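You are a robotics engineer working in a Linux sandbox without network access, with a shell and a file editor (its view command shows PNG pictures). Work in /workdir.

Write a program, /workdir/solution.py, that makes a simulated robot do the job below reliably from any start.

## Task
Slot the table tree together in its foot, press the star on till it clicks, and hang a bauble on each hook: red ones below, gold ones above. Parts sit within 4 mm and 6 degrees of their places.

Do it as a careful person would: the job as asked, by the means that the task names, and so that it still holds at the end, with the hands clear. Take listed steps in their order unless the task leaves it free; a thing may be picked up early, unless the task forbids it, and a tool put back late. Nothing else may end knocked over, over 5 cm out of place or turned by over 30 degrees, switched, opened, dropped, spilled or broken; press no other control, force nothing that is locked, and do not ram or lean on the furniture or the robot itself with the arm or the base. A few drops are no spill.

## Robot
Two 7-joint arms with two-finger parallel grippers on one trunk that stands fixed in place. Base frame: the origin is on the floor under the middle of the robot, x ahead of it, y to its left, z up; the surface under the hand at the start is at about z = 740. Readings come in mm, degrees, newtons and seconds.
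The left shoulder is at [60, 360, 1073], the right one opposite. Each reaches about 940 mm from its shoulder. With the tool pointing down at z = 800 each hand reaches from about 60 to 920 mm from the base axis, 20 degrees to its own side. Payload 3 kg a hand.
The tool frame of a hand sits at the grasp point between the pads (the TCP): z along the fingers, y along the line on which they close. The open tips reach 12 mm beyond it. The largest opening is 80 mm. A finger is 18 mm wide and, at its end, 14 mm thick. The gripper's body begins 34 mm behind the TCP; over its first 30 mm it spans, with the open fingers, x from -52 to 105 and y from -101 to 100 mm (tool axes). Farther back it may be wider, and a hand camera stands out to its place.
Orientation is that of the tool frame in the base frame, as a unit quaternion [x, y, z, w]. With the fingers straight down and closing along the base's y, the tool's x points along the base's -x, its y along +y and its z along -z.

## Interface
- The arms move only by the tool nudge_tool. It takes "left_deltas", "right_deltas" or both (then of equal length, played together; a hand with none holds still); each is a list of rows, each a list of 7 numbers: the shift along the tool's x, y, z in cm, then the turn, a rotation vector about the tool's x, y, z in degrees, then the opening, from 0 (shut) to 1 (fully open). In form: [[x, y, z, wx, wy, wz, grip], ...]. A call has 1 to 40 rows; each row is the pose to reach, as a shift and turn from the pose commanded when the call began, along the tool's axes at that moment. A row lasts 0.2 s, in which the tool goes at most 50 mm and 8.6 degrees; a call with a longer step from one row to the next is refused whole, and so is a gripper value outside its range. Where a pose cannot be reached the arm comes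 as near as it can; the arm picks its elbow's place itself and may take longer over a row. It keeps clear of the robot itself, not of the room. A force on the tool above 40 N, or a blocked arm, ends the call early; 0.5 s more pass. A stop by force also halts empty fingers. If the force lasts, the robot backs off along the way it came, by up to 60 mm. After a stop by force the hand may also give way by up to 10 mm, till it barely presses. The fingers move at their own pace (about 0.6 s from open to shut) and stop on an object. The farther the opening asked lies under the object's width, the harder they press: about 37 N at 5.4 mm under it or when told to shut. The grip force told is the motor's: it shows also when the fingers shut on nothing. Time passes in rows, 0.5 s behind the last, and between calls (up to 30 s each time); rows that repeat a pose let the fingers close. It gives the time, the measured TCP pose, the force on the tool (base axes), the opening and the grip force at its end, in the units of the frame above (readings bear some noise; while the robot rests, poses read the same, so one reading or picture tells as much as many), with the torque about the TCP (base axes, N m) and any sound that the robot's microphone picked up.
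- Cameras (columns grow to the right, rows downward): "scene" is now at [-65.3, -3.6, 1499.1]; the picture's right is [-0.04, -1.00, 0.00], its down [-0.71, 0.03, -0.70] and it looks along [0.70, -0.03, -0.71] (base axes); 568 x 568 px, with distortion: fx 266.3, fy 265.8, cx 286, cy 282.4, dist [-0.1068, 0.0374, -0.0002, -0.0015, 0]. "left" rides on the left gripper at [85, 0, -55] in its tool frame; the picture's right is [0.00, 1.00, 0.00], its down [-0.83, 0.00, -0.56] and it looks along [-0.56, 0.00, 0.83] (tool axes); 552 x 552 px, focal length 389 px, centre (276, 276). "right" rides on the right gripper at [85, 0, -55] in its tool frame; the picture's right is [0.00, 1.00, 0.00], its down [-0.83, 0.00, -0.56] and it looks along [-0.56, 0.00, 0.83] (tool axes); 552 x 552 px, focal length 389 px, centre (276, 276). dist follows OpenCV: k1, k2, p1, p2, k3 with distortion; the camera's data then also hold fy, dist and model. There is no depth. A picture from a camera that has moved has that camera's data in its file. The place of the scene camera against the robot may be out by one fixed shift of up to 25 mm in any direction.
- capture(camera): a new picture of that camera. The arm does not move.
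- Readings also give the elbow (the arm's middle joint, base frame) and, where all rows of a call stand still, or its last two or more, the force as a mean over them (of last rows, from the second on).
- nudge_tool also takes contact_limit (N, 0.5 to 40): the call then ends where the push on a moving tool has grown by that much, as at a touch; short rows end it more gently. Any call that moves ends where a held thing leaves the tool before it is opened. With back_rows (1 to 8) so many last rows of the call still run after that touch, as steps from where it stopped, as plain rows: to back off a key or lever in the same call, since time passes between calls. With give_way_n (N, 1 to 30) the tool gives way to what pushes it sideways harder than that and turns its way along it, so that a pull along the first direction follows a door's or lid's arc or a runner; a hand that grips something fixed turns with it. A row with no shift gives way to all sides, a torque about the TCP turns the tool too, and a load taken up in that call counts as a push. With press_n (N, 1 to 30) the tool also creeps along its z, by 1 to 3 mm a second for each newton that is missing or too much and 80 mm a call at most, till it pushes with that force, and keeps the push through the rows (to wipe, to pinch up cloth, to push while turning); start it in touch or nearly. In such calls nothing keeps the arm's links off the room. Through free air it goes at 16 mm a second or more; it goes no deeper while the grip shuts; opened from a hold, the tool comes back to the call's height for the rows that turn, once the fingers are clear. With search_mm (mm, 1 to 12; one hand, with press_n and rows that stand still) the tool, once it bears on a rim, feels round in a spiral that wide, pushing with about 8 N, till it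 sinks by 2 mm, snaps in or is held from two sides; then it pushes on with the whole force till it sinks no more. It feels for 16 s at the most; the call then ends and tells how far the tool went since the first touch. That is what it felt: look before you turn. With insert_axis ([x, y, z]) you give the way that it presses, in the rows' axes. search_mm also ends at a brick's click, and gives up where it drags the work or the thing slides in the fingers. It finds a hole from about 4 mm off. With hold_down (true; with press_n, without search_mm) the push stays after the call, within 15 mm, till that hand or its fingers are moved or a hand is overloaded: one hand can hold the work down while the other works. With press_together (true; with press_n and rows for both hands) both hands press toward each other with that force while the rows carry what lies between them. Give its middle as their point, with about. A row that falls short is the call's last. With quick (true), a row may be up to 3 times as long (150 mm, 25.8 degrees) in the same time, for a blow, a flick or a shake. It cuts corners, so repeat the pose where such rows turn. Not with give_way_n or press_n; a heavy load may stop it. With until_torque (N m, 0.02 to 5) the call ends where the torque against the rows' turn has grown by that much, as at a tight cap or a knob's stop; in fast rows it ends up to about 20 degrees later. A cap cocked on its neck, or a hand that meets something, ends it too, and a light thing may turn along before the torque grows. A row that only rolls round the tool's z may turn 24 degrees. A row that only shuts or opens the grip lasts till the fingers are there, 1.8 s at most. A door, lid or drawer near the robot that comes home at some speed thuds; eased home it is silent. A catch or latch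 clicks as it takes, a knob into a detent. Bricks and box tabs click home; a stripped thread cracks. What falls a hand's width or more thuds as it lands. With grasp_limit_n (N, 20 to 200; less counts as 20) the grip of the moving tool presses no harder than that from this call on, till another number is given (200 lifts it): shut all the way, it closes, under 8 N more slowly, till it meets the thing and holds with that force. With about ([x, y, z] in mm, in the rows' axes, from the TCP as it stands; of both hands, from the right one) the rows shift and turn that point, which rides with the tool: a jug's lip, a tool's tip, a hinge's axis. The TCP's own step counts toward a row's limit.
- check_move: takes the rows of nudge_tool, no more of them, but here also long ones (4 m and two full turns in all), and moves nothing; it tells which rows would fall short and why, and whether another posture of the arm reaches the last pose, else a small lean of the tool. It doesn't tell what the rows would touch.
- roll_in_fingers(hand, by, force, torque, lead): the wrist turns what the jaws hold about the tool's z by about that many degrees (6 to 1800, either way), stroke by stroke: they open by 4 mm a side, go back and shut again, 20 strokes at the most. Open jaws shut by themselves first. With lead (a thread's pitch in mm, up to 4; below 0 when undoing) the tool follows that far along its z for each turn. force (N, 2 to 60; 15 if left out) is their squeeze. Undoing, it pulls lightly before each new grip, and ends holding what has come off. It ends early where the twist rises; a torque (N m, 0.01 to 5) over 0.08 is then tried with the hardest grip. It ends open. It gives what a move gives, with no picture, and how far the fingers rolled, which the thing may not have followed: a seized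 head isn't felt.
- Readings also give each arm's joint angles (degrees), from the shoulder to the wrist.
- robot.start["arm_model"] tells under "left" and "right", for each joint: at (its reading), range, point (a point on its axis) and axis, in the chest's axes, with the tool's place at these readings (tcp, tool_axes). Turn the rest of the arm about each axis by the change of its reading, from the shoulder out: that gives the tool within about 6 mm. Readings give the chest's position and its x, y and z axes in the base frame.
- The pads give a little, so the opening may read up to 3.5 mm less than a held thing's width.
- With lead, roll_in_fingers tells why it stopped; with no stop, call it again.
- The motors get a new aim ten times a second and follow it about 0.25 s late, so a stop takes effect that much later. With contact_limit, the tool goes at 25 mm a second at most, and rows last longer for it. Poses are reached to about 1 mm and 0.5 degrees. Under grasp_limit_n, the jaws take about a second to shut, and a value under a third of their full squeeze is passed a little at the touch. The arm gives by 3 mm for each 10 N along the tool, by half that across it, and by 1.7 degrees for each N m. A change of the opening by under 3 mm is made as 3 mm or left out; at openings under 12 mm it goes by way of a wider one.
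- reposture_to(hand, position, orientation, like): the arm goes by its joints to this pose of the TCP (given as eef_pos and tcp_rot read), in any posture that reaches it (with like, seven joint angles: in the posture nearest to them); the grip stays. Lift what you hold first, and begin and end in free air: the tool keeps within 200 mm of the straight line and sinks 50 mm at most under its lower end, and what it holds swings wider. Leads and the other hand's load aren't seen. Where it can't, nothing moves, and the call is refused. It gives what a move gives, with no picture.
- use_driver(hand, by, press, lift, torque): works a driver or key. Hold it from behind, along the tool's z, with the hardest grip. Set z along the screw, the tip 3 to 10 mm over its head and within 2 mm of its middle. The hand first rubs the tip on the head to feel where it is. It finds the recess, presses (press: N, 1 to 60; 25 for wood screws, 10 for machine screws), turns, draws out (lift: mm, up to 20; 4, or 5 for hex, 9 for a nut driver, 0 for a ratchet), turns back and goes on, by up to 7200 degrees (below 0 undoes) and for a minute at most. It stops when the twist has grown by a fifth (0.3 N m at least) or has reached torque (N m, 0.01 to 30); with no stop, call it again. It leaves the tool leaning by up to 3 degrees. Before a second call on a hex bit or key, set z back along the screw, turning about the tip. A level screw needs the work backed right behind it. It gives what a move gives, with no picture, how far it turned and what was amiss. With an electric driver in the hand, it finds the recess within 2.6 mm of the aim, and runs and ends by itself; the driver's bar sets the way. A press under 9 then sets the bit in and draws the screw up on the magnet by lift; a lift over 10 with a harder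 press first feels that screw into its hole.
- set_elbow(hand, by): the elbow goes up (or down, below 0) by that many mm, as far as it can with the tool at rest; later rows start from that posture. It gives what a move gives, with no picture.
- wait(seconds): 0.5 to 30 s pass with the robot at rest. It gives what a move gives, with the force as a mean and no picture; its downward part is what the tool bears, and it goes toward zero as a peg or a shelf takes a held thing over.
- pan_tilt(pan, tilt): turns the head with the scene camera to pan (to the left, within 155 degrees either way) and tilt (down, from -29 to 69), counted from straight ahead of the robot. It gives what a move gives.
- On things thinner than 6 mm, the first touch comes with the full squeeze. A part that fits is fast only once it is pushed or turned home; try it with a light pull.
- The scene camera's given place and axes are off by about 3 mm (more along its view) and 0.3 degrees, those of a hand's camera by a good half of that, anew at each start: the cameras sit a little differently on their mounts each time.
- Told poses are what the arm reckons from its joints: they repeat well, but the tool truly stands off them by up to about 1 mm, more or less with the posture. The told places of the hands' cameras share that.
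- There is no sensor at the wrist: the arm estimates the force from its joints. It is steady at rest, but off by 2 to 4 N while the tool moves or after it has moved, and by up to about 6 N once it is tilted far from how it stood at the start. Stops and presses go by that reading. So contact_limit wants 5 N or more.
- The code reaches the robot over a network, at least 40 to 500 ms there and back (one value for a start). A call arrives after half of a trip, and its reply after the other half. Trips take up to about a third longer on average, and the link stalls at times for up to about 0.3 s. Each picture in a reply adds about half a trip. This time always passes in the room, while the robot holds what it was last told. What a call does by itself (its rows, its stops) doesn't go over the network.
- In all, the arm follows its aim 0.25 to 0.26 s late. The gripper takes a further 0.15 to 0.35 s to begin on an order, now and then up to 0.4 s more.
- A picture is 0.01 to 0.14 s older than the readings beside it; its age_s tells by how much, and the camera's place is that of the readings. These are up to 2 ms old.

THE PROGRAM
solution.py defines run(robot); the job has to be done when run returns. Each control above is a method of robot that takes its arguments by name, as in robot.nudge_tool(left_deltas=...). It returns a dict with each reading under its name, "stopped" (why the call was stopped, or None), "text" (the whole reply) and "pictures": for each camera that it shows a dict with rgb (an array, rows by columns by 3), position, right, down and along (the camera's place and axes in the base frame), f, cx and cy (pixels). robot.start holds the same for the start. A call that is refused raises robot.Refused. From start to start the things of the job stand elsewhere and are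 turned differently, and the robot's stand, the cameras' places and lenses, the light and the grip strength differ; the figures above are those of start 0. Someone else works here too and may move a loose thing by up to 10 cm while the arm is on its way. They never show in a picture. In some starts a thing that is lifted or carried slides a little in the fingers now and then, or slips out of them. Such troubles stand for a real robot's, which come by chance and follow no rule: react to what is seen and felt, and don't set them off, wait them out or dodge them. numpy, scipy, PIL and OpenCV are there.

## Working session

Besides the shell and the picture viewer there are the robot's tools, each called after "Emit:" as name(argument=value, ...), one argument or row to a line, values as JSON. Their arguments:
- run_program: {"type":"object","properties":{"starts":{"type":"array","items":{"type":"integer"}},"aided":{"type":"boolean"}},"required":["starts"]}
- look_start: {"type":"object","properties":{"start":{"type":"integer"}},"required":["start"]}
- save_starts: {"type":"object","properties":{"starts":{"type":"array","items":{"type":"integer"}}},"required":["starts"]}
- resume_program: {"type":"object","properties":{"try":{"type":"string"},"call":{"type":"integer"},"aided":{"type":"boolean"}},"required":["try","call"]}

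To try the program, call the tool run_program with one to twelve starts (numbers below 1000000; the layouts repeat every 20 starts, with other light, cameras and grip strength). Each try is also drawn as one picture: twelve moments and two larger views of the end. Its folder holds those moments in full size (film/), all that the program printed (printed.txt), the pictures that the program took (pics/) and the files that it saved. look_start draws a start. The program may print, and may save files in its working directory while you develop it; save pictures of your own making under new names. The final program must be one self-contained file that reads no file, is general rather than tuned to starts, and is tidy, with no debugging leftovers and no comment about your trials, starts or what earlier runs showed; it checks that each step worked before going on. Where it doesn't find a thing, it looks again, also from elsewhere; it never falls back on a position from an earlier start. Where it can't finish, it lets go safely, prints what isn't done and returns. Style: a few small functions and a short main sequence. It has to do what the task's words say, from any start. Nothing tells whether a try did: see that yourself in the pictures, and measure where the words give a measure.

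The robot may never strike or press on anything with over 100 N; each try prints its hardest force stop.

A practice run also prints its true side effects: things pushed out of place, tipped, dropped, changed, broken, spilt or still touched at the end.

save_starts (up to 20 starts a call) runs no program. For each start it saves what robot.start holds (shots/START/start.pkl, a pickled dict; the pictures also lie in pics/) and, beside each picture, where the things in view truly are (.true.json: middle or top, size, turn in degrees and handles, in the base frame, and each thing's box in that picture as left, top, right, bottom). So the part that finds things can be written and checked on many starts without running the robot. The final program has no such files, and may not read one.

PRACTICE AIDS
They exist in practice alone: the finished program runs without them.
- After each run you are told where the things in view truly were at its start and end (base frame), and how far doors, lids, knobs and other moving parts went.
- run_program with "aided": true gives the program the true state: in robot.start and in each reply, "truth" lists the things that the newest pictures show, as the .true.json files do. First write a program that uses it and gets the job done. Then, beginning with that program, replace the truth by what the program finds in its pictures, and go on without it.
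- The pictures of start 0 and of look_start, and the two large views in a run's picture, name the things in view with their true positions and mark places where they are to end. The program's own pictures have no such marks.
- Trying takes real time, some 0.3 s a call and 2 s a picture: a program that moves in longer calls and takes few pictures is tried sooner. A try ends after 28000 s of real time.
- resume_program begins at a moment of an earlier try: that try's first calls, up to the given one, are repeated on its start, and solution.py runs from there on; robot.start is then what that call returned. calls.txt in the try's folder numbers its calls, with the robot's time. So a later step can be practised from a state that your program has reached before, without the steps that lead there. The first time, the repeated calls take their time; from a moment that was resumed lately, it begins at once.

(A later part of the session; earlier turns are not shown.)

```bash
cd /workdir && cat src/c*.py
```

```text
# ---------------------------------------------------------------- the arms

CLEAR_Z, LOW_Z, ELBOW_OUT = TABLE_Z + 290, TABLE_Z + 130, 1275
PLAIN_POSTURE = [0, 0, 0, 115, 0, 65, 10]
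CAMERA_TILT = 34.3
CAMERA = pose((85, 0, -55), -CAMERA_TILT * Y) @ pose(turn=90 * Z)

# The way to the wall behind the table, and how far the hand may go that way at each height, past reels and a shelf.
WALL, WALL_LIMIT = heading(-44), ((1035, 1073, 1320, 1390), (750, 645, 645, 500))

# The wrist's middle joint sits behind the TCP and beside the tool's axis. Up to its limit it may be on any side.
WRIST_BACK, WRIST_ASIDE, WRIST_LIMIT = 207, 88, 515
WRIST = Ball(70, 'white').bulk + (WRIST_ASIDE, 0, -WRIST_BACK)


def filled(*boxes):
    """Points all through these boxes, each given by opposite corners."""
    return np.array([point for low, high in boxes for point in itertools.product(
        *(np.linspace(a, b, 2 + (b - a) // 12) for a, b in zip(low, high)))])


# The gripper's body, its back, its camera, the box across from that, and the wrist; then a finger of the shut hand.
HAND = filled(((-21, -102, -100), (21, 102, -34)), ((-12, -82, -130), (12, 82, -100)), ((21, -15, -85), (105, 15, -48)),
              ((-52, -12, -80), (-21, 12, -46)), ((-42, -42, -272), (42, 42, -100)))
FINGER = filled(((-9, 0, -15), (9, 14, 12)), ((-9, 0, -34), (9, 30, -15)))


def fingers(T, opening):
    return [carry(T, (FINGER + opening / 2 * Y) * (1, side, 1)) for side in (1, -1)]


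def whole_hand(T):
    return np.vstack([carry(T, HAND), *fingers(T, 50)])


class Relief:
    """A map of heights over the table, made of the hulls of these sets of points."""

    def __init__(self, things):
        heights = np.full((700, 700), TABLE_Z, np.float32)
        for points in sorted(things, key=lambda points: points[:, 2].max()):
            cv2.fillConvexPoly(heights, cv2.convexHull(self.cells(points)), points[:, 2].max())
        self.heights = cv2.dilate(heights, np.ones((3, 3)))

    @staticmethod
    def cells(points):
        return np.int32(points[:, :2] / 2 + (0.5, 350.5)).clip(0, 699)

    def over(self, points):
        """How high these points are over the map."""
        columns, rows = self.cells(points).T
        return points[:, 2] - self.heights[rows, columns]

    def below(self, points):
        return self.over(points).min()

    def room(self, T, opening):
        """The room under the hand at this pose, less 3 mm for all but the fingers."""
        return min(self.below(carry(T, HAND)) - 3, *map(self.below, fingers(T, opening)))


class Trouble(Exception):
    """A step did not work."""


def require(condition, message):
    if not condition:
        raise Trouble(message)


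class Arm:
    """One arm with its hand camera and that camera's last two views.

    While it carries a thing, load is that thing's model, held its pose in the tool's frame and source where it was.
    """

    def __init__(self, robot, side, relief):
        self.robot, self.side, self.relief = robot, side, relief
        self.sign = sign = 1 if side == 'left' else -1
        self.shoulder, self.middle_yaw = np.array([60, 360 * sign, 1073]), -75 * sign
        self.rest = tool((370, 60 + 370 * sign, 1050), 0, 10)
        self.unbent = tool((490, 20 * sign, 1080), -20 * sign, 0)
        self.mount, self.gains, self.opening, self.heard, self.views = pose(), 1, 80, '', []
        self.held = self.load = self.source = None
        self.read(robot.start)

    def read(self, reply):
        turn = Rotation.from_quat(reply[self.side + '_tcp_rot']).as_rotvec()
        self.pose = pose(reply[self.side + '_eef_pos'], np.degrees(turn))
        self.width, self.joints = reply[self.side + '_gripper_width'], reply[self.side + '_joint angles']
        self.elbow_z, self.twist = reply[self.side + '_elbow'][2], pose(turn=self.sign * self.joints[6] * Z)
        self.heard += ''.join(line for line in reply['text'].splitlines() if line.startswith('heard'))
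        if self.width < 1.5:
            self.held = None
        return reply.get('stopped')

    def rows(self, poses):
        """The rows for these poses. Their rotation vectors grow on past half a turn."""
        rows, last = [], 0 * Z
        for D in inverse(self.pose) @ np.array(poses):
            turn = turn_of(D)
            last = turn - 360 * unit(turn) if np.linalg.norm(turn - last) > 180 else turn
            rows.append([*(place_of(D) / 10).tolist(), *last.tolist(), self.opening / 80])
        return {self.side + '_deltas': rows}

    def push(self, *ways, step=40, turn=8, stay=0, **options):
        """Goes through these poses, or as far as it gets. Tells why it was stopped, if it was."""
        poses = between(self.pose, ways, step, turn) + [ways[-1]] * stay
        for first in range(0, len(poses), 40):
            batch = poses[first:first + 40]
            stopped = self.read(self.robot.nudge_tool(**self.rows(batch), **options))
            if stopped or apart(self.pose, batch[-1])[0] > 5:
                return stopped

    def move(self, *ways, leeway=4, **options):
        """Goes through these poses in free air, to within leeway mm of the last and half as many degrees."""
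        stopped = self.push(*ways, **options)
        if not stopped and 0.75 * leeway < apart(self.pose, ways[-1])[0] < 2 * leeway + 20:
            stopped = self.push(ways[-1], stay=1)
        far, angle = apart(self.pose, ways[-1])
        require(not stopped, stopped)
        require(max(far, 2 * angle) < leeway, f'the {self.side} hand fell short by {far:.0f} mm, {angle:.0f} degrees')

    def jaws(self, opening):
        self.opening = opening
        self.push(self.pose, stay=3)

    def slack(self, T):
        """By how many mm this tool pose lies within the arm's stretch."""
        x, y, z = carry(inverse(T), self.shoulder) + WRIST_BACK * Z
        return 719 - np.hypot(z, np.hypot(x, y) - WRIST_ASIDE)

    def roll(self, T):
        """How far this tool pose is turned from the middle of the wrist's range."""
        return wrap(bearing(T[:3, 1]) - 90 - self.middle_yaw)

    def strain(self, poses):
        """For each of these tool poses, roughly how near the elbow and the wrist's joints come to their ends.

        It is infinite where the forearm would come near the wall or the tree.
        """
        def angle(a, b):
            return np.degrees(np.arccos(np.clip(np.sum(a * b, axis=1), -1, 1)))

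        x, y, z, place = np.transpose(poses, (2, 0, 1))[..., :3]
        wrist = place - WRIST_BACK * z
        forearm = unit(wrist - self.shoulder - 400 * Z)
        hinge = unit(np.cross(forearm, z))
        shares = ((np.linalg.norm(wrist - self.shoulder, axis=1) - 520) / 160, (angle(forearm, z) - 80) / 55,
                  angle(hinge, unit(np.cross(Z, forearm))) / 110, angle(hinge, unit(y - x)) / 110)
        clear = (wrist @ WALL < WRIST_LIMIT) & (wrist @ Z > CLEAR_Z)
        return np.where(clear, np.sum(np.power(shares, 4), axis=0), np.inf)

    def may_swing_at_wall(self, T):
        """Whether the wrist is so little bent that it may turn over toward the wall on the way to this pose."""
        bend = self.joints[5] * heading(self.joints[4])[0]
        return min(bend, self.joints[5]) < 10 and carry(T, -WRIST_BACK * Z) @ WALL > WRIST_LIMIT

    def facing(self, T):
        return bearing(place_of(T) - self.shoulder)

    def cargo(self):
        """Points round the held thing, in the tool's frame."""
        return np.zeros((1, 3)) if self.held is None else np.vstack(bulk_of(self.load, self.held))

    def wall_gap(self, T, body=HAND):
        points = carry(T, np.vstack([body, self.cargo()]))
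        return np.min(np.interp(points[:, 2], *WALL_LIMIT) - points @ WALL)

    def off_wall(self, T, body=HAND):
        return shifted(T, min(self.wall_gap(T, body), 0) * WALL)

    def within_reach(self, T):
        """This pose, shifted till the arm is neither stretched nor folded right up, and off the wall."""
        while self.slack(T) < 15:
            T = shifted(T, 5 * unit(self.shoulder - place_of(T)))
        while self.slack(T) > 485:
            T = shifted(T, 5 * heading(self.facing(T)))
        return self.off_wall(T)

    def route(self, goal, height=None):
        """Poses that lead to the goal clear of the wall, by way of this height or of one that clears the tree."""
        height = height or max(CLEAR_Z, FOOT_Z + PEG_TOP + 10 + np.linalg.norm(self.cargo(), axis=1).max())
        a, b = (self.within_reach(shifted(T, (height - T[2, 3]) * Z)) if T[2, 3] < height else T
                for T in (self.pose, goal))
        *rise, a = (self.off_wall(T, carry(self.twist, WRIST)) for T in between(self.pose, [a], 40, 8))
        middle = tool((place_of(a) + place_of(b)) / 2, self.middle_yaw + (self.roll(a) + self.roll(b)) / 2, 0)
        level = between(a, [middle, b] if abs(self.roll(a) - self.roll(b)) > 140 else [b], 38, 7.5)
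        ways = [*rise, a, *map(self.within_reach, level[:-1]), b, goal]
        return list(map(self.off_wall, between(self.pose, ways, 44, 8)))

    def can_follow(self, poses):
        poses = poses[::-1][::len(poses) // 40 + 1][::-1]
        return 'every row is in reach' in self.robot.check_move(**self.rows(poses))['text']

    def can_reach(self, *ways):
        return (min(min(self.slack(T) - 8, self.wall_gap(T)) for T in ways) > 0
                and self.can_follow(self.route(ways[0]) + list(ways[1:])))

    def go_toward(self, goal):
        """Goes to this pose, or at least to its place."""
        path = self.route(goal)
        if not self.can_follow(path):
            path = self.route(shifted(self.pose, place_of(goal) - place_of(self.pose)))
        stopped = self.push(*path)
        require(not stopped, stopped)

    def parked(self):
        return apart(self.pose, self.rest)[0] < 10

    def park(self):
        if not self.parked():
            self.go_toward(self.rest)

    def shift_elbow(self, by=400):
        self.read(self.robot.set_elbow(hand=self.side, by=by))

    def untwist(self):
        """Regains the plain posture far from the wall, with the elbow over the shoulder, where that takes no swing."""
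        self.go_toward(self.unbent)
        for _ in range(5):
            self.shift_elbow()
            self.shift_elbow()
            try:
                stopped = self.read(self.robot.reposture_to(
                    hand=self.side, position=place_of(self.unbent).tolist(), like=PLAIN_POSTURE,
                    orientation=Rotation.from_matrix(self.unbent[:3, :3]).as_quat().tolist()))
                return require(not stopped, stopped)
            except self.robot.Refused:
                self.push(self.pose @ pose(turn=carry(self.twist, 20 * Y)), stay=1)
        raise Trouble(f'the {self.side} arm does not untwist')

    def travel(self, goal, height=None, then=(), **options):
        """Goes to a pose by way of this height, in a posture from which it can go on through further poses."""
        if not self.can_follow([*self.route(goal, height), *then]):
            self.untwist()
        self.move(*self.route(goal, height), stay=1, **options)

    def look(self, at_load=False):
        """A view of the hand camera with the fingers hidden, and the held thing too unless that is looked at."""
        view = View(self.robot.capture(camera=self.side)['pictures'][self.side], self.mount, self.gains)
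        for points in fingers(self.pose, self.width):
            view.hide((points[:, None] + 2 * CORNERS).reshape(-1, 3))
        if self.held is not None and not at_load:
            view.hide_thing(self.load, self.pose @ self.held)
        self.views = [*self.views[-1:], view]
        return view

    def look_at(self, target, distance, yaw, dip, height=None):
        """A view of the target from this distance or more, facing yaw and looking down by dip, past the load."""
        T, relief = tool((0, 0, 0), yaw, 90 - CAMERA_TILT - dip), self.relief()
        self.opening, sight = (80, Z) if self.held is None else (0, unit(Z + 0.3 * X))
        goals = [self.within_reach(shifted(T, target - carry(T @ CAMERA, (distance + more) * sight)))
                 for more in range(0, 241, 20)]
        aloft = self.within_reach(shifted(goals[-1], max(CLEAR_Z - goals[-1][2, 3], 0) * Z))
        self.travel(next((T for T in goals if relief.room(T, 80) > 15), aloft), height, leeway=40)
        if abs(self.joints[1]) > 20 and abs(self.joints[2]) > 60:
            self.shift_elbow()
        return self.look()

    def peek(self, T):
        """A pose short of this tool pose, from which the camera sees past the fingers."""
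        aside = 20 * np.sign(wrap(self.facing(T) - self.middle_yaw) - self.roll(T))
        return self.within_reach(turned(T @ pose(-60 * Z), aside, place_of(T)))

    def fits(self, relief, T, opening):
        """Whether the hand gets at this pose from above, clear of the wall and of the things in the relief."""
        return (relief.room(T, opening) > 0 and self.wall_gap(T) > 0 and 8 < self.slack(T) < 490
                and relief.room(self.peek(T), opening) > 5)

    def ease_wrist(self, T):
        """Swings the elbow out if the fingers point outward at a pose near by, so that the wrist can turn over."""
        if T[:3, 2] @ heading(self.facing(T)) > 0.4 and self.slack(T) > 200 and self.elbow_z > ELBOW_OUT + 20:
            self.shift_elbow(ELBOW_OUT - self.elbow_z)

    def take(self, thing, shapes, grasp, opening, width, height=None, then=(), entry=35 * Z):
        """Makes sure from close by that a thing is at this pose, comes in from the entry and shuts the fingers."""
        goal, self.opening = thing @ grasp, opening
        self.ease_wrist(goal)
        self.travel(self.peek(goal), height, [shifted(goal, entry), goal, *then], leeway=40)
        seen, share, _ = fit([self.look()], shapes, thing, (1, 1, 1, 0, 0, 0), 4)
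        require(share > 0.15 and apart(seen, thing)[0] < 4, 'it is no longer where it was seen')
        self.move(shifted(goal, entry), step=12)
        self.shut_on(thing, shapes, grasp, width)

    def shut_on(self, thing, shapes, grasp, width):
        goal, opening = thing @ grasp, self.opening
        self.push(goal, step=5, stay=1, contact_limit=10)
        require(apart(self.pose, goal)[0] < 4, 'something is in the way of the hand')
        self.jaws(0)
        if not width - 3.5 < self.width < width + 1.5:
            self.let_go(opening)
            raise Trouble('the grasp missed')
        self.held, self.load, self.source = inverse(self.pose) @ thing, shapes, thing

    def lift(self):
        self.move(shifted(self.pose, 20 * Z), self.within_reach(shifted(self.pose, 60 * Z)), step=15, leeway=20)

    def let_go(self, opening, away=None):
        self.jaws(opening)
        self.held = None
        self.move(self.pose @ pose(-45 * Z) if away is None else shifted(self.pose, away), step=15)

    def set_down(self, thing):
        """Carries the held thing as low as there is room, lowers it to this pose or a touch, and lets it go."""
        def clear(height):
            return all(min(relief.room(way, self.width), relief.below(carry(way, self.cargo()))) > 8
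                       for way in self.route(shifted(T, 40 * Z), height))

        T, relief = thing @ inverse(self.held), self.relief()
        self.travel(shifted(T, 40 * Z), next(filter(clear, (T[2, 3] + 55, LOW_Z)), None), [T], step=25)
        self.push(shifted(T, -1.5 * Z), step=2, contact_limit=6)
        self.let_go(min(self.width + 16, 80))

    def put_back(self):
        if self.held is not None:
            self.set_down(self.source)
```

```bash
cd /workdir && cat src/d*.py src/f*.py
```

```text
# ---------------------------------------------------------------- finding things

SWEEP = [np.array([x, y, TABLE_Z]) for x, y in ((720, 30), (820, 230), (520, -160), (600, 200), (660, -220))]


def seek(arm, spot, near, name, height=None):
    """Looks for a thing where it is expected, then all over the table. Gives what was spotted and the view."""
    for target, distance, by in [(p, 350, height) for p in near] + [(p, 480, None) for p in SWEEP]:
        view = arm.look_at(target, distance, arm.facing(pose(target)), 55, by)
        found = spot(view)
        if found is not None:
            return found, view
    raise Trouble(f'the {name} is nowhere to be seen')


def sharpen_foot(view):
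    foot, score = spot_foot(view)
    if score > 0.2:
        foot, share, _ = fit([view], FOOT_MODEL, foot, (8, 8, 0, 0, 0, 5), 8)
        if share > 0.6:
            return foot


def find_foot(arm, near):
    """The foot's pose from views all round it, which also tell the hand camera's mount and colour cast."""
    foot, view = seek(arm, sharpen_foot, near, 'foot')
    views = [view] + [arm.look_at(place_of(foot), distance, arm.facing(foot) + turn, dip)
                      for distance, turn, dip in ((320, -40, 60), (380, 0, 38), (320, 40, 60))]
    foot, share, mount = fit(views, FOOT_MODEL, foot, (5, 5, 1, 0, 0, 3), 8, mount_spread=(2, 2, 2, 0.3, 0.3, 0.3))
    require(share > 0.8, 'the views of the foot do not agree')
    arm.mount, arm.gains = mount, white_balance(views, foot)
    return foot


def fit_halves(views, poses):
    """Refines the poses of halves that may cover each other. Gives them with the share of their edges found."""
    poses, shares = dict(poses), {}
    for half in list(poses) * len(poses):
        covers = [(other, T) for other, T in poses.items() if other is not half]
        poses[half], shares[half], _ = fit(views, model(half), poses[half], (5, 5, 3, 3, 1, 3), 8, covers, FOOT_Z + 18)
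    return poses, min(shares.values())


def side_views(arm, base):
    return [arm.look_at(carry(base, 100 * Z), 340, arm.facing(base) + aside, 35) for aside in (30, -30)]


def find_in_rack(arm, seats, near, foot):
    """Poses of halves that stand together in these seats, away from the foot."""
    def spot(view):
        return next((T for T in spot_sheets(view, seats, RACK_Z, 105) if apart(T, foot)[0] > 70), None)

    holder, view = seek(arm, spot, [p + 60 * Z for p in near], 'tree half')
    views = [view] + side_views(arm, holder)
    guesses = [T for T in map(spot, views) if T is not None and apart(T, holder)[0] < 60]
    tried = [fit_halves(views, {half: T @ pose(turn=turn * Z) @ seat for half, seat in seats.items()})
             for T in guesses for turn in (0, 180)]
    poses, share = max(tried, key=lambda fitted: fitted[1])
    require(share > 0.45, 'the tree halves do not show clearly')
    return poses


def spot_tree(view, tree):
    """Rough poses of the halves in the foot, after a move from these poses."""
    base = tree[FOUR]
    seats = {half: inverse(base) @ T for half, T in tree.items()}
    for T in spot_sheets(view, seats, FOOT_Z, 105):
        if apart(T, base)[0] < 130:
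            moved = upright(place_of(T), yaw_of(base) + wrap(yaw_of(T) - yaw_of(base), 180 / len(tree)))
            return {half: moved @ seat for half, seat in seats.items()}


def seated(tree):
    return all(abs(T[2, 3] - FOOT_Z) < 3.5 and tilt_of(T) < 4 for T in tree.values())


def interlock(views, tree):
    """Fits the half that these views show more nearly edge-on once more, close to the axis of the other one."""
    def face_on(half):
        return min(abs((inverse(tree[half]) @ view.pose)[1, 3]) for view in views)

    vague, clear = sorted(tree, key=face_on)
    guess = tree[clear] @ inverse(IN_FOOT[clear]) @ IN_FOOT[vague]
    seen = fit(views, model(vague), guess, (0.3, 0.3, 0.5, 0.2, 0.2, 1), 4, [(clear, tree[clear])], FOOT_Z + 18)[0]
    return {**tree, vague: seen}


def find_tree(arm, tree):
    """Poses of the halves that stand in the foot, given their last known ones."""
    poses, share = fit_halves(side_views(arm, tree[FOUR]), tree)
    if share < 0.55 or not seated(poses):
        tree, view = seek(arm, lambda view: spot_tree(view, tree), [carry(tree[FOUR], 60 * Z)], 'tree')
        poses, share = fit_halves([view] + side_views(arm, tree[FOUR]), tree)
    require(share > 0.4, 'the tree does not show clearly')
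    return interlock(arm.views, poses) if TWO in poses and seated(poses) else poses


def two_views(arm, target, distance, height=None):
    return [arm.look_at(target, distance, arm.facing(pose(target)) + aside, 52, height) for aside in (-28, 28)]


def spot_anyhow(views, shapes, sheet, middle, places):
    """The best pose of a thing with its middle near one of these places, flat if in doubt, and its share of edges."""
    centred = [(shape, pose(-middle * Z) @ local) for shape, local in shapes]
    poses = guess_poses(views, sheet, pose(-middle * Z), places, middle / 6)
    poses += [upright(p, yaw) for p in places if p[2] > TABLE_Z + middle - 1 for yaw in range(0, 180, 20)]
    for kept in (3, 2, 2, 1):
        tried = [fit(views, centred, T, (3, 3, 3, 6, 6, 6), 2 + middle / 20) for T in poses]
        best, shares, _ = zip(*sorted(tried, key=lambda fitted: -fitted[1])[:kept])
        poses = [T @ pose(turn=turn) for T in best for turn in (0 * Z, 180 * Z, *12 * np.eye(3), *-12 * np.eye(3))]
    flat = best[0] @ pose(turn=wrap(bearing(best[0][2]) - 90, 180) * Z)
    flat, share, _ = fit(views, centred, flat, (3, 3, 3, 6, 6, 0), 2 + middle / 20)
    return (flat if share > 0.8 * shares[0] and abs(flat[2, 1]) > 0.9 else best[0]) @ pose(-middle * Z), shares[0]


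def find_anyhow(arm, name, shapes, sheet, middle, near, hide):
    """The pose of a thing that may have fallen anyhow. Hide marks in a view what else has its colour."""
    def spot(view):
        hide(view)
        patches = [view.project(p) for p, area in blobs(view, sheet.colour, BOARD_Z) if area > 300]
        rays = [[view.at_height(pixel, z + up) for z in (TABLE_Z, BOARD_Z) for up in (5, middle)] for pixel in patches]
        if not rays:
            return None
        places = max(rays, key=lambda places: spot_anyhow([view], shapes, sheet, middle, places)[1])
        views = two_views(arm, np.mean(places, axis=0), 120 + 2.7 * middle)
        for other in views:
            hide(other)
        T, share = spot_anyhow([view] + views, shapes, sheet, middle, places)
        return T if share > 0.42 else None

    return seek(arm, spot, near, name)[0]


def find_half(arm, half, others, near):
    def hide(view):
        for other, T in fit_halves([view], others)[0].items():
            view.blind |= cv2.dilate(view.silhouette(other, T), np.ones((9, 9)))

    return find_anyhow(arm, 'tree half', model(half), half, 100, near, hide)


def find_star(arm, seats):
    """The star's pose: in one of these seats, or wherever else it has got to."""
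    for seat in seats:
        star, share, _ = fit(two_views(arm, carry(seat, 30 * Z), 200), STAR_MODEL, seat, (4, 4, 1, 1, 1, 6), 5)
        if share > (0.42 if tilt_of(seat) < 45 else 0.3):
            return star
    near = [place_of(seats[0])]
    return find_anyhow(arm, 'star', STAR_MODEL, STAR_SHADOW, 30, near, lambda view: spot_baubles([view]))


def spot_baubles(views, trimmings=()):
    """The baubles that lie about in these views, each as its colour and its pose, apart from the tree's trimmings."""
    def distinct(a, b):
        return np.linalg.norm(a - b) > 15 and all(
            np.linalg.norm(view.project(a) - view.project(b)) > 7 * view.scale(a) for view in views)

    for view, (shapes, T) in itertools.product(views, trimmings):
        view.hide_thing(shapes, T)
    balls = []
    for colour in NOTCH:
        tried = [fit(views, model(BALLS[colour]), pose(centre), (4, 4, 8, 0, 0, 0), 8)
                 for view in views for centre in spot_balls(view, colour)]
        for ball, share, _ in sorted(tried, key=lambda fitted: -fitted[1]):
            centre = place_of(ball)
            if share > 0.45 and abs(centre[2] - BALL_Z) < 20 and all(distinct(centre, place_of(T)) for _, T in balls):
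                balls.append((colour, ball))
    for view, (colour, ball) in itertools.product(views, balls):
        if colour == 'gold':
            view.hide(carry(ball, 1.1 * BALLS[colour].edges(place_of(view.pose) - place_of(ball))[0]))
    rings = [(colour, guess_poses(views, *bauble_model(colour)[1], [place_of(ball)], 0)[0]) for colour, ball in balls]
    return [(colour, fit(views, bauble_model(colour)[1:], T, (0.3, 0.3, 0.3, 4, 4, 6), 2.5)[0]) for colour, T in rings]


def place_board(baubles):
    """The pose of the board that has the most of these baubles in its seats."""
    def misfit(T):
        return sum(np.linalg.norm(carry(T, SEATS[colour] + SEAT_HEIGHT * Z) - place_of(ball), axis=1).min().clip(0, 20)
                   for colour, ball in baubles)

    return min((upright((*ball[:2, 3], BOARD_Z), yaw) for _, ball in baubles for yaw in range(360)), key=misfit)


def find_board(arm, near):
    """The board's pose and the baubles on it."""
    def spot(view):
        centres = spot_balls(view, 'red') + spot_balls(view, 'gold')
        return np.median(centres, axis=0) if len(centres) > 3 else None

    middle, _ = seek(arm, spot, near, 'bauble board')
    baubles = spot_baubles(two_views(arm, middle, 320))
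    require(len(baubles) > 3, 'the baubles do not show clearly')
    return place_board(baubles), baubles


# ---------------------------------------------------------------- standing up what has fallen

DISC = np.array([radius * heading(angle) for radius in (10, 25, 40) for angle in range(0, 360, 20)])
FINGERTIP_SIDES = [(0, 9), (180, 9), (90, 14), (-90, 14)]


def edge_grasps(relief, thing, height, width):
    """Grasps across a lying sheet, on its edges at this height, with the fingertips just clear of what it lies on."""
    grasps = []
    for side, lean in itertools.product((90, -90), range(-135, 136, 5)):
        T = thing @ tool(height * Z, side, lean) @ pose(-5 * Z)
        low = min(map(relief.below, fingers(T, width + 16)))
        if low > -9:
            grasps.append(inverse(thing) @ shifted(T, max(0.5 - low, 0) * Z))
    return sorted(grasps, key=lambda grasp: (thing @ grasp)[2, 2])


def push_aside(job, relief, bulk):
    """Pushes a thing that is hemmed in a little way into the open, with the shut fingertips."""
    def crowding(way):
        around = middle * (1, 1, 0) + 30 * heading(way) + (points[:, 2].min() + 6) * Z + DISC
        return np.mean(relief.over(around) < 0) - 0.15 * heading(way) @ unit(job.open_spot() - middle)

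    middle, points = bulk[0].mean(axis=0), np.vstack(bulk)
    ways = sorted(range(0, 360, 15), key=crowding)
    for arm in job.arms_in_turn():
        for way, aside, (turn, reach) in itertools.product(ways, (0, 7, -7), FINGERTIP_SIDES):
            behind, line = np.max((middle - points) @ heading(way)), middle + aside * heading(way + 90)
            start, there, end = (tool(line + (ahead - reach) * heading(way), way + turn, 0)
                                 for ahead in (-behind - 4, 0, 14))
            rise = 1.5 - min(relief.room(start, 0), relief.room(there, 0))
            start, end = shifted(start, rise * Z), shifted(end, rise * Z)
            if rise < 18 and arm.fits(relief, start, 0) and arm.can_reach(start, end):
                arm.opening = 0
                arm.travel(shifted(start, 50 * Z), then=[start, end])
                if not arm.push(start, step=5, stay=1, contact_limit=8):
                    arm.push(end, step=2, contact_limit=8)
                return arm.move(shifted(arm.pose, 50 * Z), step=15)
    raise Trouble('the hands have no room to pick it up')


def set_anew(arm, relief, thing, shapes, width, plans):
    """Sets a thing down anew by the first plan that suits this arm, and tells about where."""
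    for grasp, opening, goals in plans:
        if not arm.fits(relief, thing @ grasp, opening):
            continue
        goals = sorted((T for T in goals if arm.fits(relief, T @ grasp, width + 16)),
                       key=lambda T: abs(arm.roll(T @ grasp)) + apart(T, thing)[0] / 4)
        for goal in goals[:6] if goals and arm.can_reach(thing @ grasp) else []:
            if arm.can_reach(goal @ grasp):
                arm.take(thing, shapes, inverse(thing) @ shifted(thing @ grasp, -1.5 * Z), opening, width)
                arm.lift()
                arm.set_down(goal)
                return goal


def stand_up(job, relief, thing, shapes, width, plans):
    """Sets a fallen thing down anew or pushes it, and tells about where it is.

    For an arm, plans gives grasps, each with its opening and the poses to go to.
    """
    for arm in job.arms_in_turn():
        goal = set_anew(arm, relief, thing, shapes, width, plans(arm))
        if goal is not None:
            break
    else:
        push_aside(job, relief, bulk_of(shapes, thing))
    job.left.park()
    return thing if goal is None else goal
# ---------------------------------------------------------------- pressing the star on

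STAR_GRASP = tool(36 * Z, 0, 20)
STAR_MIDDLE, STAR_WIDTH, STAR_HOVER = 34 * Z, 45.6, 42


def star_toward_hand(arm, relief, star):
    """The star's pose with the edge toward the hand from which the hand gets at its faces, if there is one."""
    T = star @ pose(turn=180 * round(wrap(45 - yaw_of(star)) / 180) * Z)
    return next((T for T in (T, T @ pose(turn=180 * Z)) if arm.fits(relief, T @ STAR_GRASP, 32)), None)


def star_plans(job, relief, star):
    """Ways to stand a lying star on the open table, or else to lay it there with its tip toward the robot."""
    spots = [upright(place_of(job.foot) + far * heading(way) + (TABLE_Z + 1 - FOOT_Z) * Z, 180)
             for way in (135, 148, 165, 180) for far in (145, 165)]
    spots = [T for T in spots if relief.below(carry(T, 1.5 * DISC)) > 0]
    standing = [T @ pose(turn=yaw * Z) for T in spots for yaw in range(0, 360, 30)]
    standing = [T for T in standing if all(star_toward_hand(job.right, relief, shifted(T, 8 * heading(way))) is not None
                                           for way in (45, 165, 285))]
    lying = [T @ pose(6 * Z, 90 * Z) @ pose(turn=93 * X) @ pose(-STAR_MIDDLE, face * Z)
             for T in spots for face in (0, 180)]
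    for grasp in sorted(edge_grasps(relief, star, 43, STAR_WIDTH), key=lambda grasp: grasp[2, 0] > 0):
        yield grasp, STAR_WIDTH + 16, standing
    for points in (0, 2, -2, 1, -1):
        turn = pose(STAR_MIDDLE, 72 * points * Y) @ pose(-STAR_MIDDLE)
        for grasp in edge_grasps(relief, star @ turn, 43, STAR_WIDTH):
            yield turn @ grasp, STAR_WIDTH + 16, lying


def take_star(job):
    """Lifts the star by its faces, standing it up first if it has fallen over. Gives its goal on the tree's top."""
    arm = job.right
    star = seat = job.board @ pose(STAR_SEAT)
    for _ in range(6):
        job.tree = find_tree(arm, job.tree)
        top = upright(carry(job.tree[TWO], TREE_TOP * Z), arm.facing(job.foot) - 40)
        star = find_star(arm, [star, shifted(top, 3 * Z)])
        if apart(star, seat)[0] > 10:
            job.loose = spot_baubles(two_views(arm, place_of(job.board), 320))
        relief = job.relief(star @ pose(STAR_MIDDLE))
        ready = star_toward_hand(arm, relief, star)
        if ready is not None:
            arm.take(ready, STAR_MODEL, STAR_GRASP, 32, 8)
            arm.lift()
            return top
        star = stand_up(job, relief, star, STAR_MODEL, STAR_WIDTH, lambda _: star_plans(job, relief, star))
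    raise Trouble('the star does not stay standing')


def sight_peg(view, tree, star):
    """Where the tree's top lies from the star's socket in this view: true across the view, rough along it."""
    across = np.cross(Z, place_of(star) - place_of(view.pose))
    half = max(tree, key=lambda half: abs(across @ tree[half][:3, 0]))
    covers = [(other, T) for other, T in tree.items() if other is not half] + [(STAR, star)]
    seen, share, _ = fit([view], model(half), tree[half], (3, 3, 3, 0, 0, 0), 6, covers, FOOT_Z + 130)
    socket, socket_share, _ = fit([view], model(SOCKET), star, (3, 3, 3, 0, 0, 0), 5)
    require(share > 0.55 and socket_share > 0.4, 'the star is not over the peg')
    return carry(seen, TREE_TOP * Z) - place_of(socket)


def line_up_star(job, top):
    """Sights the held star over the peg with both cameras. Gives the way from its socket to the tree's top."""
    right, left, held = job.right, job.left, job.right.held
    for hover in (STAR_HOVER, 20, 20, 20):
        right.move(shifted(top, (hover + 4) * Z) @ inverse(held), shifted(top, hover * Z) @ inverse(held), stay=1)
        own = right.look(at_load=True)
        side = left.look_at(place_of(top) + 20 * Z, 270, yaw_of(top) - 65, 15) if hover > 20 else left.look()
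        star, share, _ = fit([side], STAR_MODEL, right.pose @ held, (4, 3, 4, 0, 5, 0), 8)
        require(share > 0.3, 'the star is not in the hand')
        tilt = turn_of(inverse(right.pose @ held) @ star)[1]
        rays = [place_of(top) - place_of(view.pose) for view in (own, side)]
        a, b = (unit(np.cross(Z, ray)) for ray in rays)
        c = unit(np.cross(rays[1], b))
        own_way, side_way = sight_peg(own, job.tree, right.pose @ held), sight_peg(side, job.tree, star)
        way = np.linalg.solve([a, b, c], [a @ own_way, b @ side_way, c @ side_way])
        if hover == 20 and np.hypot(*way[:2]) < 1.2 and abs(tilt) < 2:
            return way
        star = right.pose @ held @ pose(turn=tilt * (abs(tilt) > 1.5) * Y)
        held = right.held = inverse(right.pose) @ shifted(star, place_of(top) - way - place_of(star))
    raise Trouble('the star does not line up with the peg')


def press_star(job):
    """Sets the star on the peg and presses it till it clicks."""
    arm = job.right
    job.put_back()
    top = take_star(job)
    arm.travel(shifted(top, (STAR_HOVER + 4) * Z) @ inverse(arm.held), then=[top @ inverse(arm.held)])
    arm.heard = ''
    for miss in (0 * X, 0 * X, X, -X, Y, -Y):
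        way = line_up_star(job, top)
        seat = shifted(arm.pose, way + 1.3 * miss)
        arm.push(shifted(seat, 16 * Z), shifted(seat, -2 * Z), step=1.5, contact_limit=6)
        require(arm.held is not None, 'the star has left the hand')
        if arm.pose[2, 3] - seat[2, 3] < 7:
            break
    else:
        raise Trouble('the star does not find the peg')
    down = (-arm.pose[2, :3]).tolist()
    for force in (15, 23, 30, 35):
        if 'snap' not in arm.heard:
            arm.push(arm.pose, stay=8, press_n=force, insert_axis=down)
    arm.push(arm.pose, stay=8, press_n=2, insert_axis=down)
    require('snap' in arm.heard, 'the star does not click')
    job.star = inverse(job.tree[TWO]) @ top
    arm.let_go(32)
    job.left.park()
```

```bash
cd /workdir && cat src/g*.py src/h*.py
```

```text
# ---------------------------------------------------------------- hanging the baubles

RING_GRASP = tool(BALL_DROP * Z, 0, 40) @ pose(-6 * Z)
OVER_TIP, RELEASE = 6.5, (0, 0.5, 2)
EASED = (1 - np.cos(np.linspace(0, np.pi, 40))) / 2
BALL_LEANS = range(-40, 21, 10)
SIDES = {'far': (FOUR, 180), 'left': (TWO, 0), 'near': (FOUR, 0)}
HOOKS = list(itertools.product(SIDES, NOTCH))


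def side_pose(tree, side):
    """The frame of the half that bears this side's hooks, with x toward them."""
    half, turn = SIDES[side]
    return tree[half] @ pose(turn=turn * Z)


def on_hook(side, colour, out=0, up=0):
    """The pose of a bauble that hangs in its notch, or so far out from there and above."""
    return side @ pose(NOTCH[colour] + (out, 0, up + 0.4 - RING_HOLE - BALL_DROP), 180 * Z)


def loose_baubles(job, colour):
    """The baubles on the board or near it, and if none of them has this colour, those where one turns up."""
    def spot(view):
        return next((T for kind, T in spot_baubles([view], job.trimmings()) if kind == colour), None)

    baubles = spot_baubles(two_views(job.right, place_of(job.board), 320), job.trimmings())
    if colour not in dict(baubles):
        baubles.append((colour, seek(job.right, spot, [], colour + ' bauble')[0]))
    return baubles


def move_tree(job, angle, by=0 * X):
    """Takes the tree by the star, sets it upright, slides it by so much and turns it as far as the wrist allows.

    Where the turning hand needs the room, the tree also slides off the wall.
    """
    arm, leaning, base = job.right, job.tree[TWO] @ job.star, place_of(job.tree[FOUR])
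    star = upright(place_of(leaning), yaw_of(leaning))
    way = (base + by - place_of(star)) * (1, 1, 0)
    for stroke, lean in itertools.product((angle, angle / 2, angle / 4), (0, 15, 30)):
        grasps = [tool(38 * Z, flip, lean) for flip in (0, 180)]
        grasp = min(grasps, key=lambda grasp: abs(wrap(arm.roll(star @ grasp) + stroke / 2)))
        arc = [shifted(star, share * way) @ pose(turn=share * stroke * Z) @ grasp for share in EASED]
        backs = np.minimum.accumulate([0] + [arm.wall_gap(T) - 1 for T in arc[1:]])
        arc = [shifted(T, back * WALL) for T, back in zip(arc, backs)]
        if arm.can_reach(*arc):
            arm.take(leaning, STAR_MODEL, inverse(leaning) @ arc[0], 32, 8, then=arc)
            start = arm.pose
            try:
                arm.move(*arc[1:], turn=8.5)
            finally:
                turn = bearing(arm.pose[:3, 1]) - bearing(start[:3, 1])
                job.tree = job.after_move(turn, (place_of(arm.pose) - base) * (1, 1, 0)).tree
                arm.let_go(32)
            job.tree = find_tree(arm, job.tree)
            return
    raise Trouble('the star is out of reach')


def tree_moves(job):
    """Turns and slides that leave the tree near its place, within reach and clear of other things: the least first."""
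    now, others = place_of(job.tree[FOUR]), Relief(job.low_things()[1:])
    places = [place_of(job.foot) + far * heading(way) for far in (20, 38) for way in range(0, 360, 45)]
    places = [p for p in places if others.below(p + 1.8 * DISC) > 0
              and job.right.slack(tool(p + (TREE_TOP + 38) * Z, job.right.facing(pose(p)), 0)) > 20]
    return [(angle, p - now) for p in [now, *places] for angle in (0, 15, -15, 30, -30, 45, -45, 60, -60)]


def bring_round(job, side):
    """Turns the tree till the hand gets at this side's hooks, past wall and loose baubles. Tells how many times."""
    def room(T):
        hands = [on_hook(T, colour, out) @ RING_GRASP for colour in NOTCH for out in (0, 20, 40)]
        return min(min(relief.room(H, 32), job.right.wall_gap(H), job.right.slack(H) - 10) for H in hands)

    ahead, relief = job.right.facing(job.tree[FOUR]) + 180, Relief(job.low_things())
    for turns in range(4):
        now = side_pose(job.tree, side)
        if abs(wrap(yaw_of(now) - ahead)) < 45 and room(now) > 3:
            return turns
        liked = job.foot_yaw if side == 'near' else ahead
        ways = [ahead + turn for turn in range(-40, 41, 5)]
        way = min(ways, key=lambda way: (-min(room(upright(place_of(now), way)), 12), abs(wrap(way - liked))))
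        move_tree(job, wrap(way - yaw_of(now) - 60) + 60)
    raise Trouble('the tree does not come round')


def ring_toward_hand(job, bauble):
    """The bauble's pose with the side of its ring toward the hand that the hand gets at, if there is one."""
    T = bauble @ pose(turn=180 * round(wrap(30 - yaw_of(bauble)) / 180) * Z)
    sides = [T, T @ pose(turn=180 * Z)] if tilt_of(T) > 15 else [T]
    return next((T for T in sides if job.right.fits(job.relief(bauble), T @ RING_GRASP, 34)), None)


def ball_grip(centre, yaw, lean):
    return tool(centre, yaw, lean) @ pose(-6 * Z)


def ball_grasps(bauble, board):
    """Grasps round a bauble's ball, each with its lean, and an opening that lets the fingers past the ring."""
    for yaw, lean, aside in itertools.product(yaw_of(board) + np.arange(0, 360, 15), BALL_LEANS, (0, 4, -4)):
        grasp = inverse(bauble) @ ball_grip(place_of(bauble) + aside * heading(yaw), yaw, lean)
        x, y, z = carry(inverse(grasp) @ RING_PLACE, RING.bulk).T
        jut = np.max(np.abs(y) * (np.abs(x) < 13) * (z < 14))
        yield grasp, lean, np.clip(2 * jut + 18, 2 * BALL_RADIUS + 16, 80)


def stand_bauble(job, colour, bauble):
    """Sets a bauble in a free seat, as nearly upright as the hand can, or first moves the tree out of its way."""
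    def ways_in(relief):
        return sum(job.right.fits(relief, bauble @ grasp, opening) for grasp, _, opening in grasps)

    def bother(arm, grasp, lean, opening, end):
        tilt, off_centre = tilt_of(ball_grip(0 * Z, 0, end) @ inverse(grasp)), np.linalg.norm(carry(grasp, 6 * Z))
        twist = abs(wrap(bearing((bauble @ grasp)[:3, 1]) - arm.facing(bauble) - 90 + 10 * arm.sign))
        return tilt + np.hypot(lean, end) / 5 + 10 * (opening + off_centre) + max(twist - 100, 0)

    def plans(arm):
        moves = [(*way_in, end) for way_in in grasps for end in BALL_LEANS]
        for grasp, _, opening, end in sorted(moves, key=lambda move: bother(arm, *move)):
            turns = (ball_grip(0 * Z, way, end) @ inverse(grasp) for way in range(0, 360, 30))
            yield grasp, opening, (shifted(T, seat - place_of(T)) for T in turns for seat in seats)

    grasps, relief = list(ball_grasps(bauble, job.board)), job.relief(bauble)
    if not ways_in(relief):
        move = max(tree_moves(job), key=lambda move: min(ways_in(job.after_move(*move).relief(bauble)), 6))
        if move[0] or move[1].any():
            return move_tree(job, *move)
    seats = carry(job.board, np.vstack(list(SEATS.values())) + (SEAT_HEIGHT + 2) * Z)
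    seats = [seat for seat in seats if relief.below(seat + DISC / 2) > 0]
    stand_up(job, relief, bauble, bauble_model(colour), 2 * BALL_RADIUS, plans)


def take_bauble(job, side, colour):
    """Brings this side of the tree round, and lifts the bauble of this colour that the hand gets at best."""
    def bother(bauble):
        free, standing = ring_toward_hand(job, bauble) is not None, tilt_of(bauble) < 15
        return not free, standing != free, place_of(bauble) @ heading(30)

    arm = job.right
    for _ in range(8):
        job.loose = loose_baubles(job, colour)
        chosen = min((T for kind, T in job.loose if kind == colour), key=bother)
        job.loose = [(kind, T) for kind, T in job.loose if T is not chosen]
        if ring_toward_hand(job, chosen) is not None:
            bring_round(job, side)
        height = LOW_Z if apart(chosen, job.board)[0] < 100 else None
        seen = spot_baubles(two_views(arm, carry(chosen, 8 * Z), 180, height), job.trimmings())
        seen = sorted((T for kind, T in seen if kind == colour), key=lambda T: apart(T, chosen))
        require(seen and apart(seen[0], chosen)[0] < 50, 'the bauble is no longer where it was seen')
        bauble = ring_toward_hand(job, seen[0])
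        if bauble is None:
            stand_bauble(job, colour, seen[0])
        elif not bring_round(job, side):
            arm.take(bauble, bauble_model(colour), RING_GRASP, 34, 20, height)
            return arm.lift()
    raise Trouble('the bauble does not stay standing')


def note_ring(arm):
    """Sees, against the tree, how far the held bauble's ring has slid and rolled in the fingers. Gives the view."""
    view, centred = arm.look(at_load=True), pose(-BALL_DROP * Z)
    require(arm.held is not None, 'the bauble has left the hand')
    ring = arm.pose @ arm.held @ inverse(centred)
    seen, share, _ = fit([view], RING_ON_GREEN, ring, (1, 2, 3, 10, 10, 0), 5)
    require(share > 0.25, 'the bauble does not show in the hand')
    view.hide_thing(RING_ON_GREEN[1:], seen)
    slip = inverse(ring) @ seen
    arm.held = arm.held @ inverse(centred) @ pose(place_of(slip), turn_of(slip) * X) @ centred
    return view


def bring_to_hook(job, side, colour):
    """Brings the held bauble's ring before the tip of its hook, if the tree still stands where it did."""
    def grip(out, up):
        return on_hook(side_pose(job.tree, side), colour, out, up) @ inverse(arm.held)

    arm = job.right
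    out, _, up = NOTCH['gold'] + (55, 0, 15) - NOTCH[colour]
    if arm.may_swing_at_wall(grip(out, up)):
        arm.untwist()
    require(arm.held is not None, 'the bauble has left the hand')
    arm.travel(grip(out, up), LOW_Z, then=[grip(18, OVER_TIP), grip(0, OVER_TIP), grip(0, 0), grip(70, 30)])
    along, across = (FOUR, TWO) if SIDES[side][0] is FOUR else (TWO, FOUR)
    half, share, _ = fit([note_ring(arm)], model(across), job.tree[across], (2, 2, 2, 0, 0, 0), 5,
                         [(along, job.tree[along])], FOOT_Z + 18)
    require(share > 0.3 and apart(half, job.tree[across])[0] < 3.5, 'the tree has moved')
    arm.move(grip(18, OVER_TIP), step=10)


def seat_bauble(job, side, colour):
    """Passes the ring over the hook's tip and lets it go in the notch, right in the middle, or it would hang askew."""
    def grip(frame, up):
        require(arm.held is not None, 'the bauble has left the hand')
        return on_hook(frame, colour, 0, up) @ inverse(arm.held)

    arm, frame, notch = job.right, side_pose(job.tree, side), pose(NOTCH[colour])
    try:
        arm.move(grip(frame, OVER_TIP), step=4, stay=1)
        seen = fit([note_ring(arm)], NOTCH_MODEL, frame @ notch, (0, 2, 0, 0, 0, 0), 3)[0]
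        goal = grip(seen @ pose(RELEASE) @ inverse(notch), 0)
        for _ in range(10):
            arm.move(goal, step=2, stay=1)
            if abs((inverse(goal) @ arm.pose)[1, 3]) < 0.25:
                break
    finally:
        arm.let_go(32, away=70 * frame[:3, 0] + 30 * Z)


def off_notch(views, tree, side, colour):
    """How far from its place a ball of this colour shows under its hook on this side, or None if none does."""
    place = on_hook(side_pose(tree, side), colour)
    seen, share, _ = fit(views, model(BALLS[colour]), place, (2, 3, 2, 0, 0, 0), 6, tree.items())
    return place_of(inverse(place) @ seen) if share > 0.22 and apart(seen, place)[0] < 10 else None


def hang_bauble(job, side, colour):
    """Works till a bauble of this colour is seen to hang straight in the notch of its hook on this side."""
    arm = job.right
    job.put_back()
    for askew in (2, 2, 2, 2.5, 4):
        job.tree = find_tree(arm, job.tree)
        off = off_notch(arm.views, job.tree, side, colour)
        if off is None:
            take_bauble(job, side, colour)
            bring_to_hook(job, side, colour)
            seat_bauble(job, side, colour)
        elif np.all(np.abs(off) < (3, askew, 1.6)):
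            return job.hung.append((side, colour))
        elif not bring_round(job, side):
            bauble = on_hook(side_pose(job.tree, side), colour, -off[0], off[2])
            arm.take(bauble, bauble_model(colour), RING_GRASP, 34, 20, entry=-30 * bauble[:3, 0] + 10 * Z)
            arm.push(shifted(arm.pose, (OVER_TIP - off[2]) * Z), step=2)
            seat_bauble(job, side, colour)
    raise Trouble('the bauble does not hang straight on its hook')


def right_tree(job):
    """Sets the tree upright if it leans in its slots, and turns it back if its foot is far from how it stood."""
    job.put_back()
    job.tree = find_tree(job.right, job.tree)
    for _ in range(3):
        back = wrap(job.foot_yaw - yaw_of(job.tree[FOUR]))
        if max(map(tilt_of, job.tree.values())) < 1.2 and abs(back) < 18:
            return
        move_tree(job, back)
    raise Trouble('the tree does not stand as it should')


def check_baubles(job):
    """Looks from the other side which hooks bear their baubles."""
    clear_hands(job)
    yaw = yaw_of(side_pose(job.tree, 'left')) + 180
    views = [job.left.look_at(carry(job.tree[FOUR], 80 * Z), 320, yaw + aside, 30) for aside in (-15, 15)]
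    job.left.park()
    job.hung = [hook for hook in HOOKS if any(off_notch([view], job.tree, *hook) is not None for view in views)]


# ---------------------------------------------------------------- the job

TRIES = 8


class Job:
    """The two arms and what is known of the things on the table."""

    def __init__(self, robot):
        self.robot, self.left, self.right = robot, Arm(robot, 'left', self.relief), Arm(robot, 'right', self.relief)
        self.foot = self.foot_yaw = self.rack = self.rack_home = self.board = self.star = None
        self.near, self.tree, self.lifted, self.loose, self.hung = {}, {}, [], [], []
        self.upset = False

    def arms_in_turn(self):
        """The right arm and then the left one, each with the other out of its way."""
        for arm, other in ((self.right, self.left), (self.left, self.right)):
            other.park()
            yield arm

    def put_back(self):
        """Empties both hands and leaves the table to the right one."""
        self.left.put_back()
        self.left.park()
        self.right.put_back()

    def open_spot(self):
        return place_of(self.foot) + 165 * heading(148)

    def standing(self):
        """Poses of the halves in the foot, or before that of the one that waits in the rack."""
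        return self.tree or ({} if self.rack is None else {TWO: self.rack @ IN_RACK[TWO]})

    def bare(self):
        return [hook for hook in HOOKS if hook not in self.hung]

    def trimmings(self):
        """The baubles and the star that are on the tree, each as its model and its pose."""
        baubles = [(bauble_model(colour), on_hook(side_pose(self.tree, side), colour)) for side, colour in self.hung]
        return baubles + ([] if self.star is None else [(STAR_MODEL, self.tree[TWO] @ self.star)])

    def low_things(self, but=None):
        """Sets of points round the foot, the rack, the board and the loose baubles but the one at this pose."""
        blocks = [(self.tree.get(FOUR, self.foot), FOOT_BLOCK), (self.rack, RACK_BLOCK),
                  (self.board, BOARD_BLOCK), (self.board, BOARD_PEG)]
        things = [carry(upright(place_of(T), yaw_of(T)), block) for T, block in blocks if T is not None]
        return things + [points for colour, T in self.loose if but is None or apart(T, but)[0] > 20
                         for points in bulk_of(bauble_model(colour), T)]

    def relief(self, but=None):
        things = self.low_things(but)
        for half, T in self.standing().items():
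            things += rim_of(half, T)
        for shapes, T in self.trimmings():
            things += bulk_of(shapes, T)
        return Relief(things)

    def after_move(self, angle, by):
        """The job as it stands once the tree has turned by this angle and slid by so much."""
        later = copy.copy(self)
        later.tree = {half: shifted(turned(T, angle, place_of(self.tree[FOUR])), by) for half, T in self.tree.items()}
        return later

    def set_foot(self, foot):
        """Takes the slot for the four-hook half that lies most nearly along the wall, with x toward the robot."""
        self.foot_yaw = 225 + wrap(yaw_of(foot) - 225, 90)
        self.foot = upright(place_of(foot), self.foot_yaw)


def survey(job):
    """Sees roughly where things are, and calibrates both hand cameras on the foot."""
    clear_hands(job)
    picture = job.robot.capture(camera='scene')['pictures']['scene']
    foot, _ = spot_foot(View(picture))
    scene = View(picture, gains=1 if foot is None else white_balance([View(picture)], foot))
    greens = sorted(blobs(scene, 'green', RACK_Z + 105), key=lambda blob: -blob[1])
    reds = [p for p, area in blobs(scene, 'red', BALL_Z) if area < 1500 and p @ WALL < WALL_LIMIT[1][0]]
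    job.near = {'foot': [] if foot is None else [place_of(foot)], 'rack': [p - 105 * Z for p, _ in greens[:1]],
                'board': [np.median(reds, axis=0)] if reds else []}
    job.near['foot'] = [place_of(find_foot(job.right, job.near['foot']))]
    job.board, job.loose = find_board(job.right, job.near['board'])
    job.right.park()
    job.set_foot(find_foot(job.left, job.near['foot']))


def draw_back(job):
    """Takes both hands out of the work after a step has gone wrong."""
    reply = job.robot.wait(seconds=1)
    busy = [arm for arm in (job.left, job.right) if not arm.parked()]
    for arm in sorted(busy, key=lambda arm: arm.held is not None):
        arm.read(reply)
        if arm.held is None:
            arm.jaws(max(arm.opening, 34))
            if arm.push(arm.pose @ pose(-30 * Z), step=15):
                arm.push(shifted(arm.pose, -30 * WALL), step=15)
        arm.park()
    for arm in busy:
        arm.untwist()
        arm.park()


def succeeds(job, step, *details):
    """Carries out a step, afresh each time that it goes wrong. Tells whether it worked."""
    for _ in range(TRIES):
        try:
            if job.upset:
                draw_back(job)
            step(job, *details)
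            job.upset = False
            return True
        except (Trouble, job.robot.Refused) as trouble:
            job.upset = True
            print(f'{step.__name__}: {trouble}')
    return False


def decorate(job):
    """Hangs a bauble on each hook and looks the tree over, in further rounds while any hook is still bare."""
    for _ in range(3):
        if job.bare():
            for hook in job.bare():
                succeeds(job, hang_bauble, *hook)
            succeeds(job, right_tree)
            succeeds(job, check_baubles)


def clear_hands(job):
    job.put_back()
    job.right.park()


def run(robot):
    job = Job(robot)
    steps = [('find the foot', survey), ('stand the four-hook half in the foot', slot_half, FOUR),
             ('slot the two-hook half in', slot_half, TWO), ('press the star on', press_star)]
    while steps and succeeds(job, *steps[0][1:]):
        steps.pop(0)
    if not steps:
        decorate(job)
    succeeds(job, clear_hands)
    left = [step[0] for step in steps] + [f'hang a {colour} bauble on the {side} side' for side, colour in job.bare()]
    print(f'Not done: {", ".join(left)}.' if left else 'The tree is done.')
```

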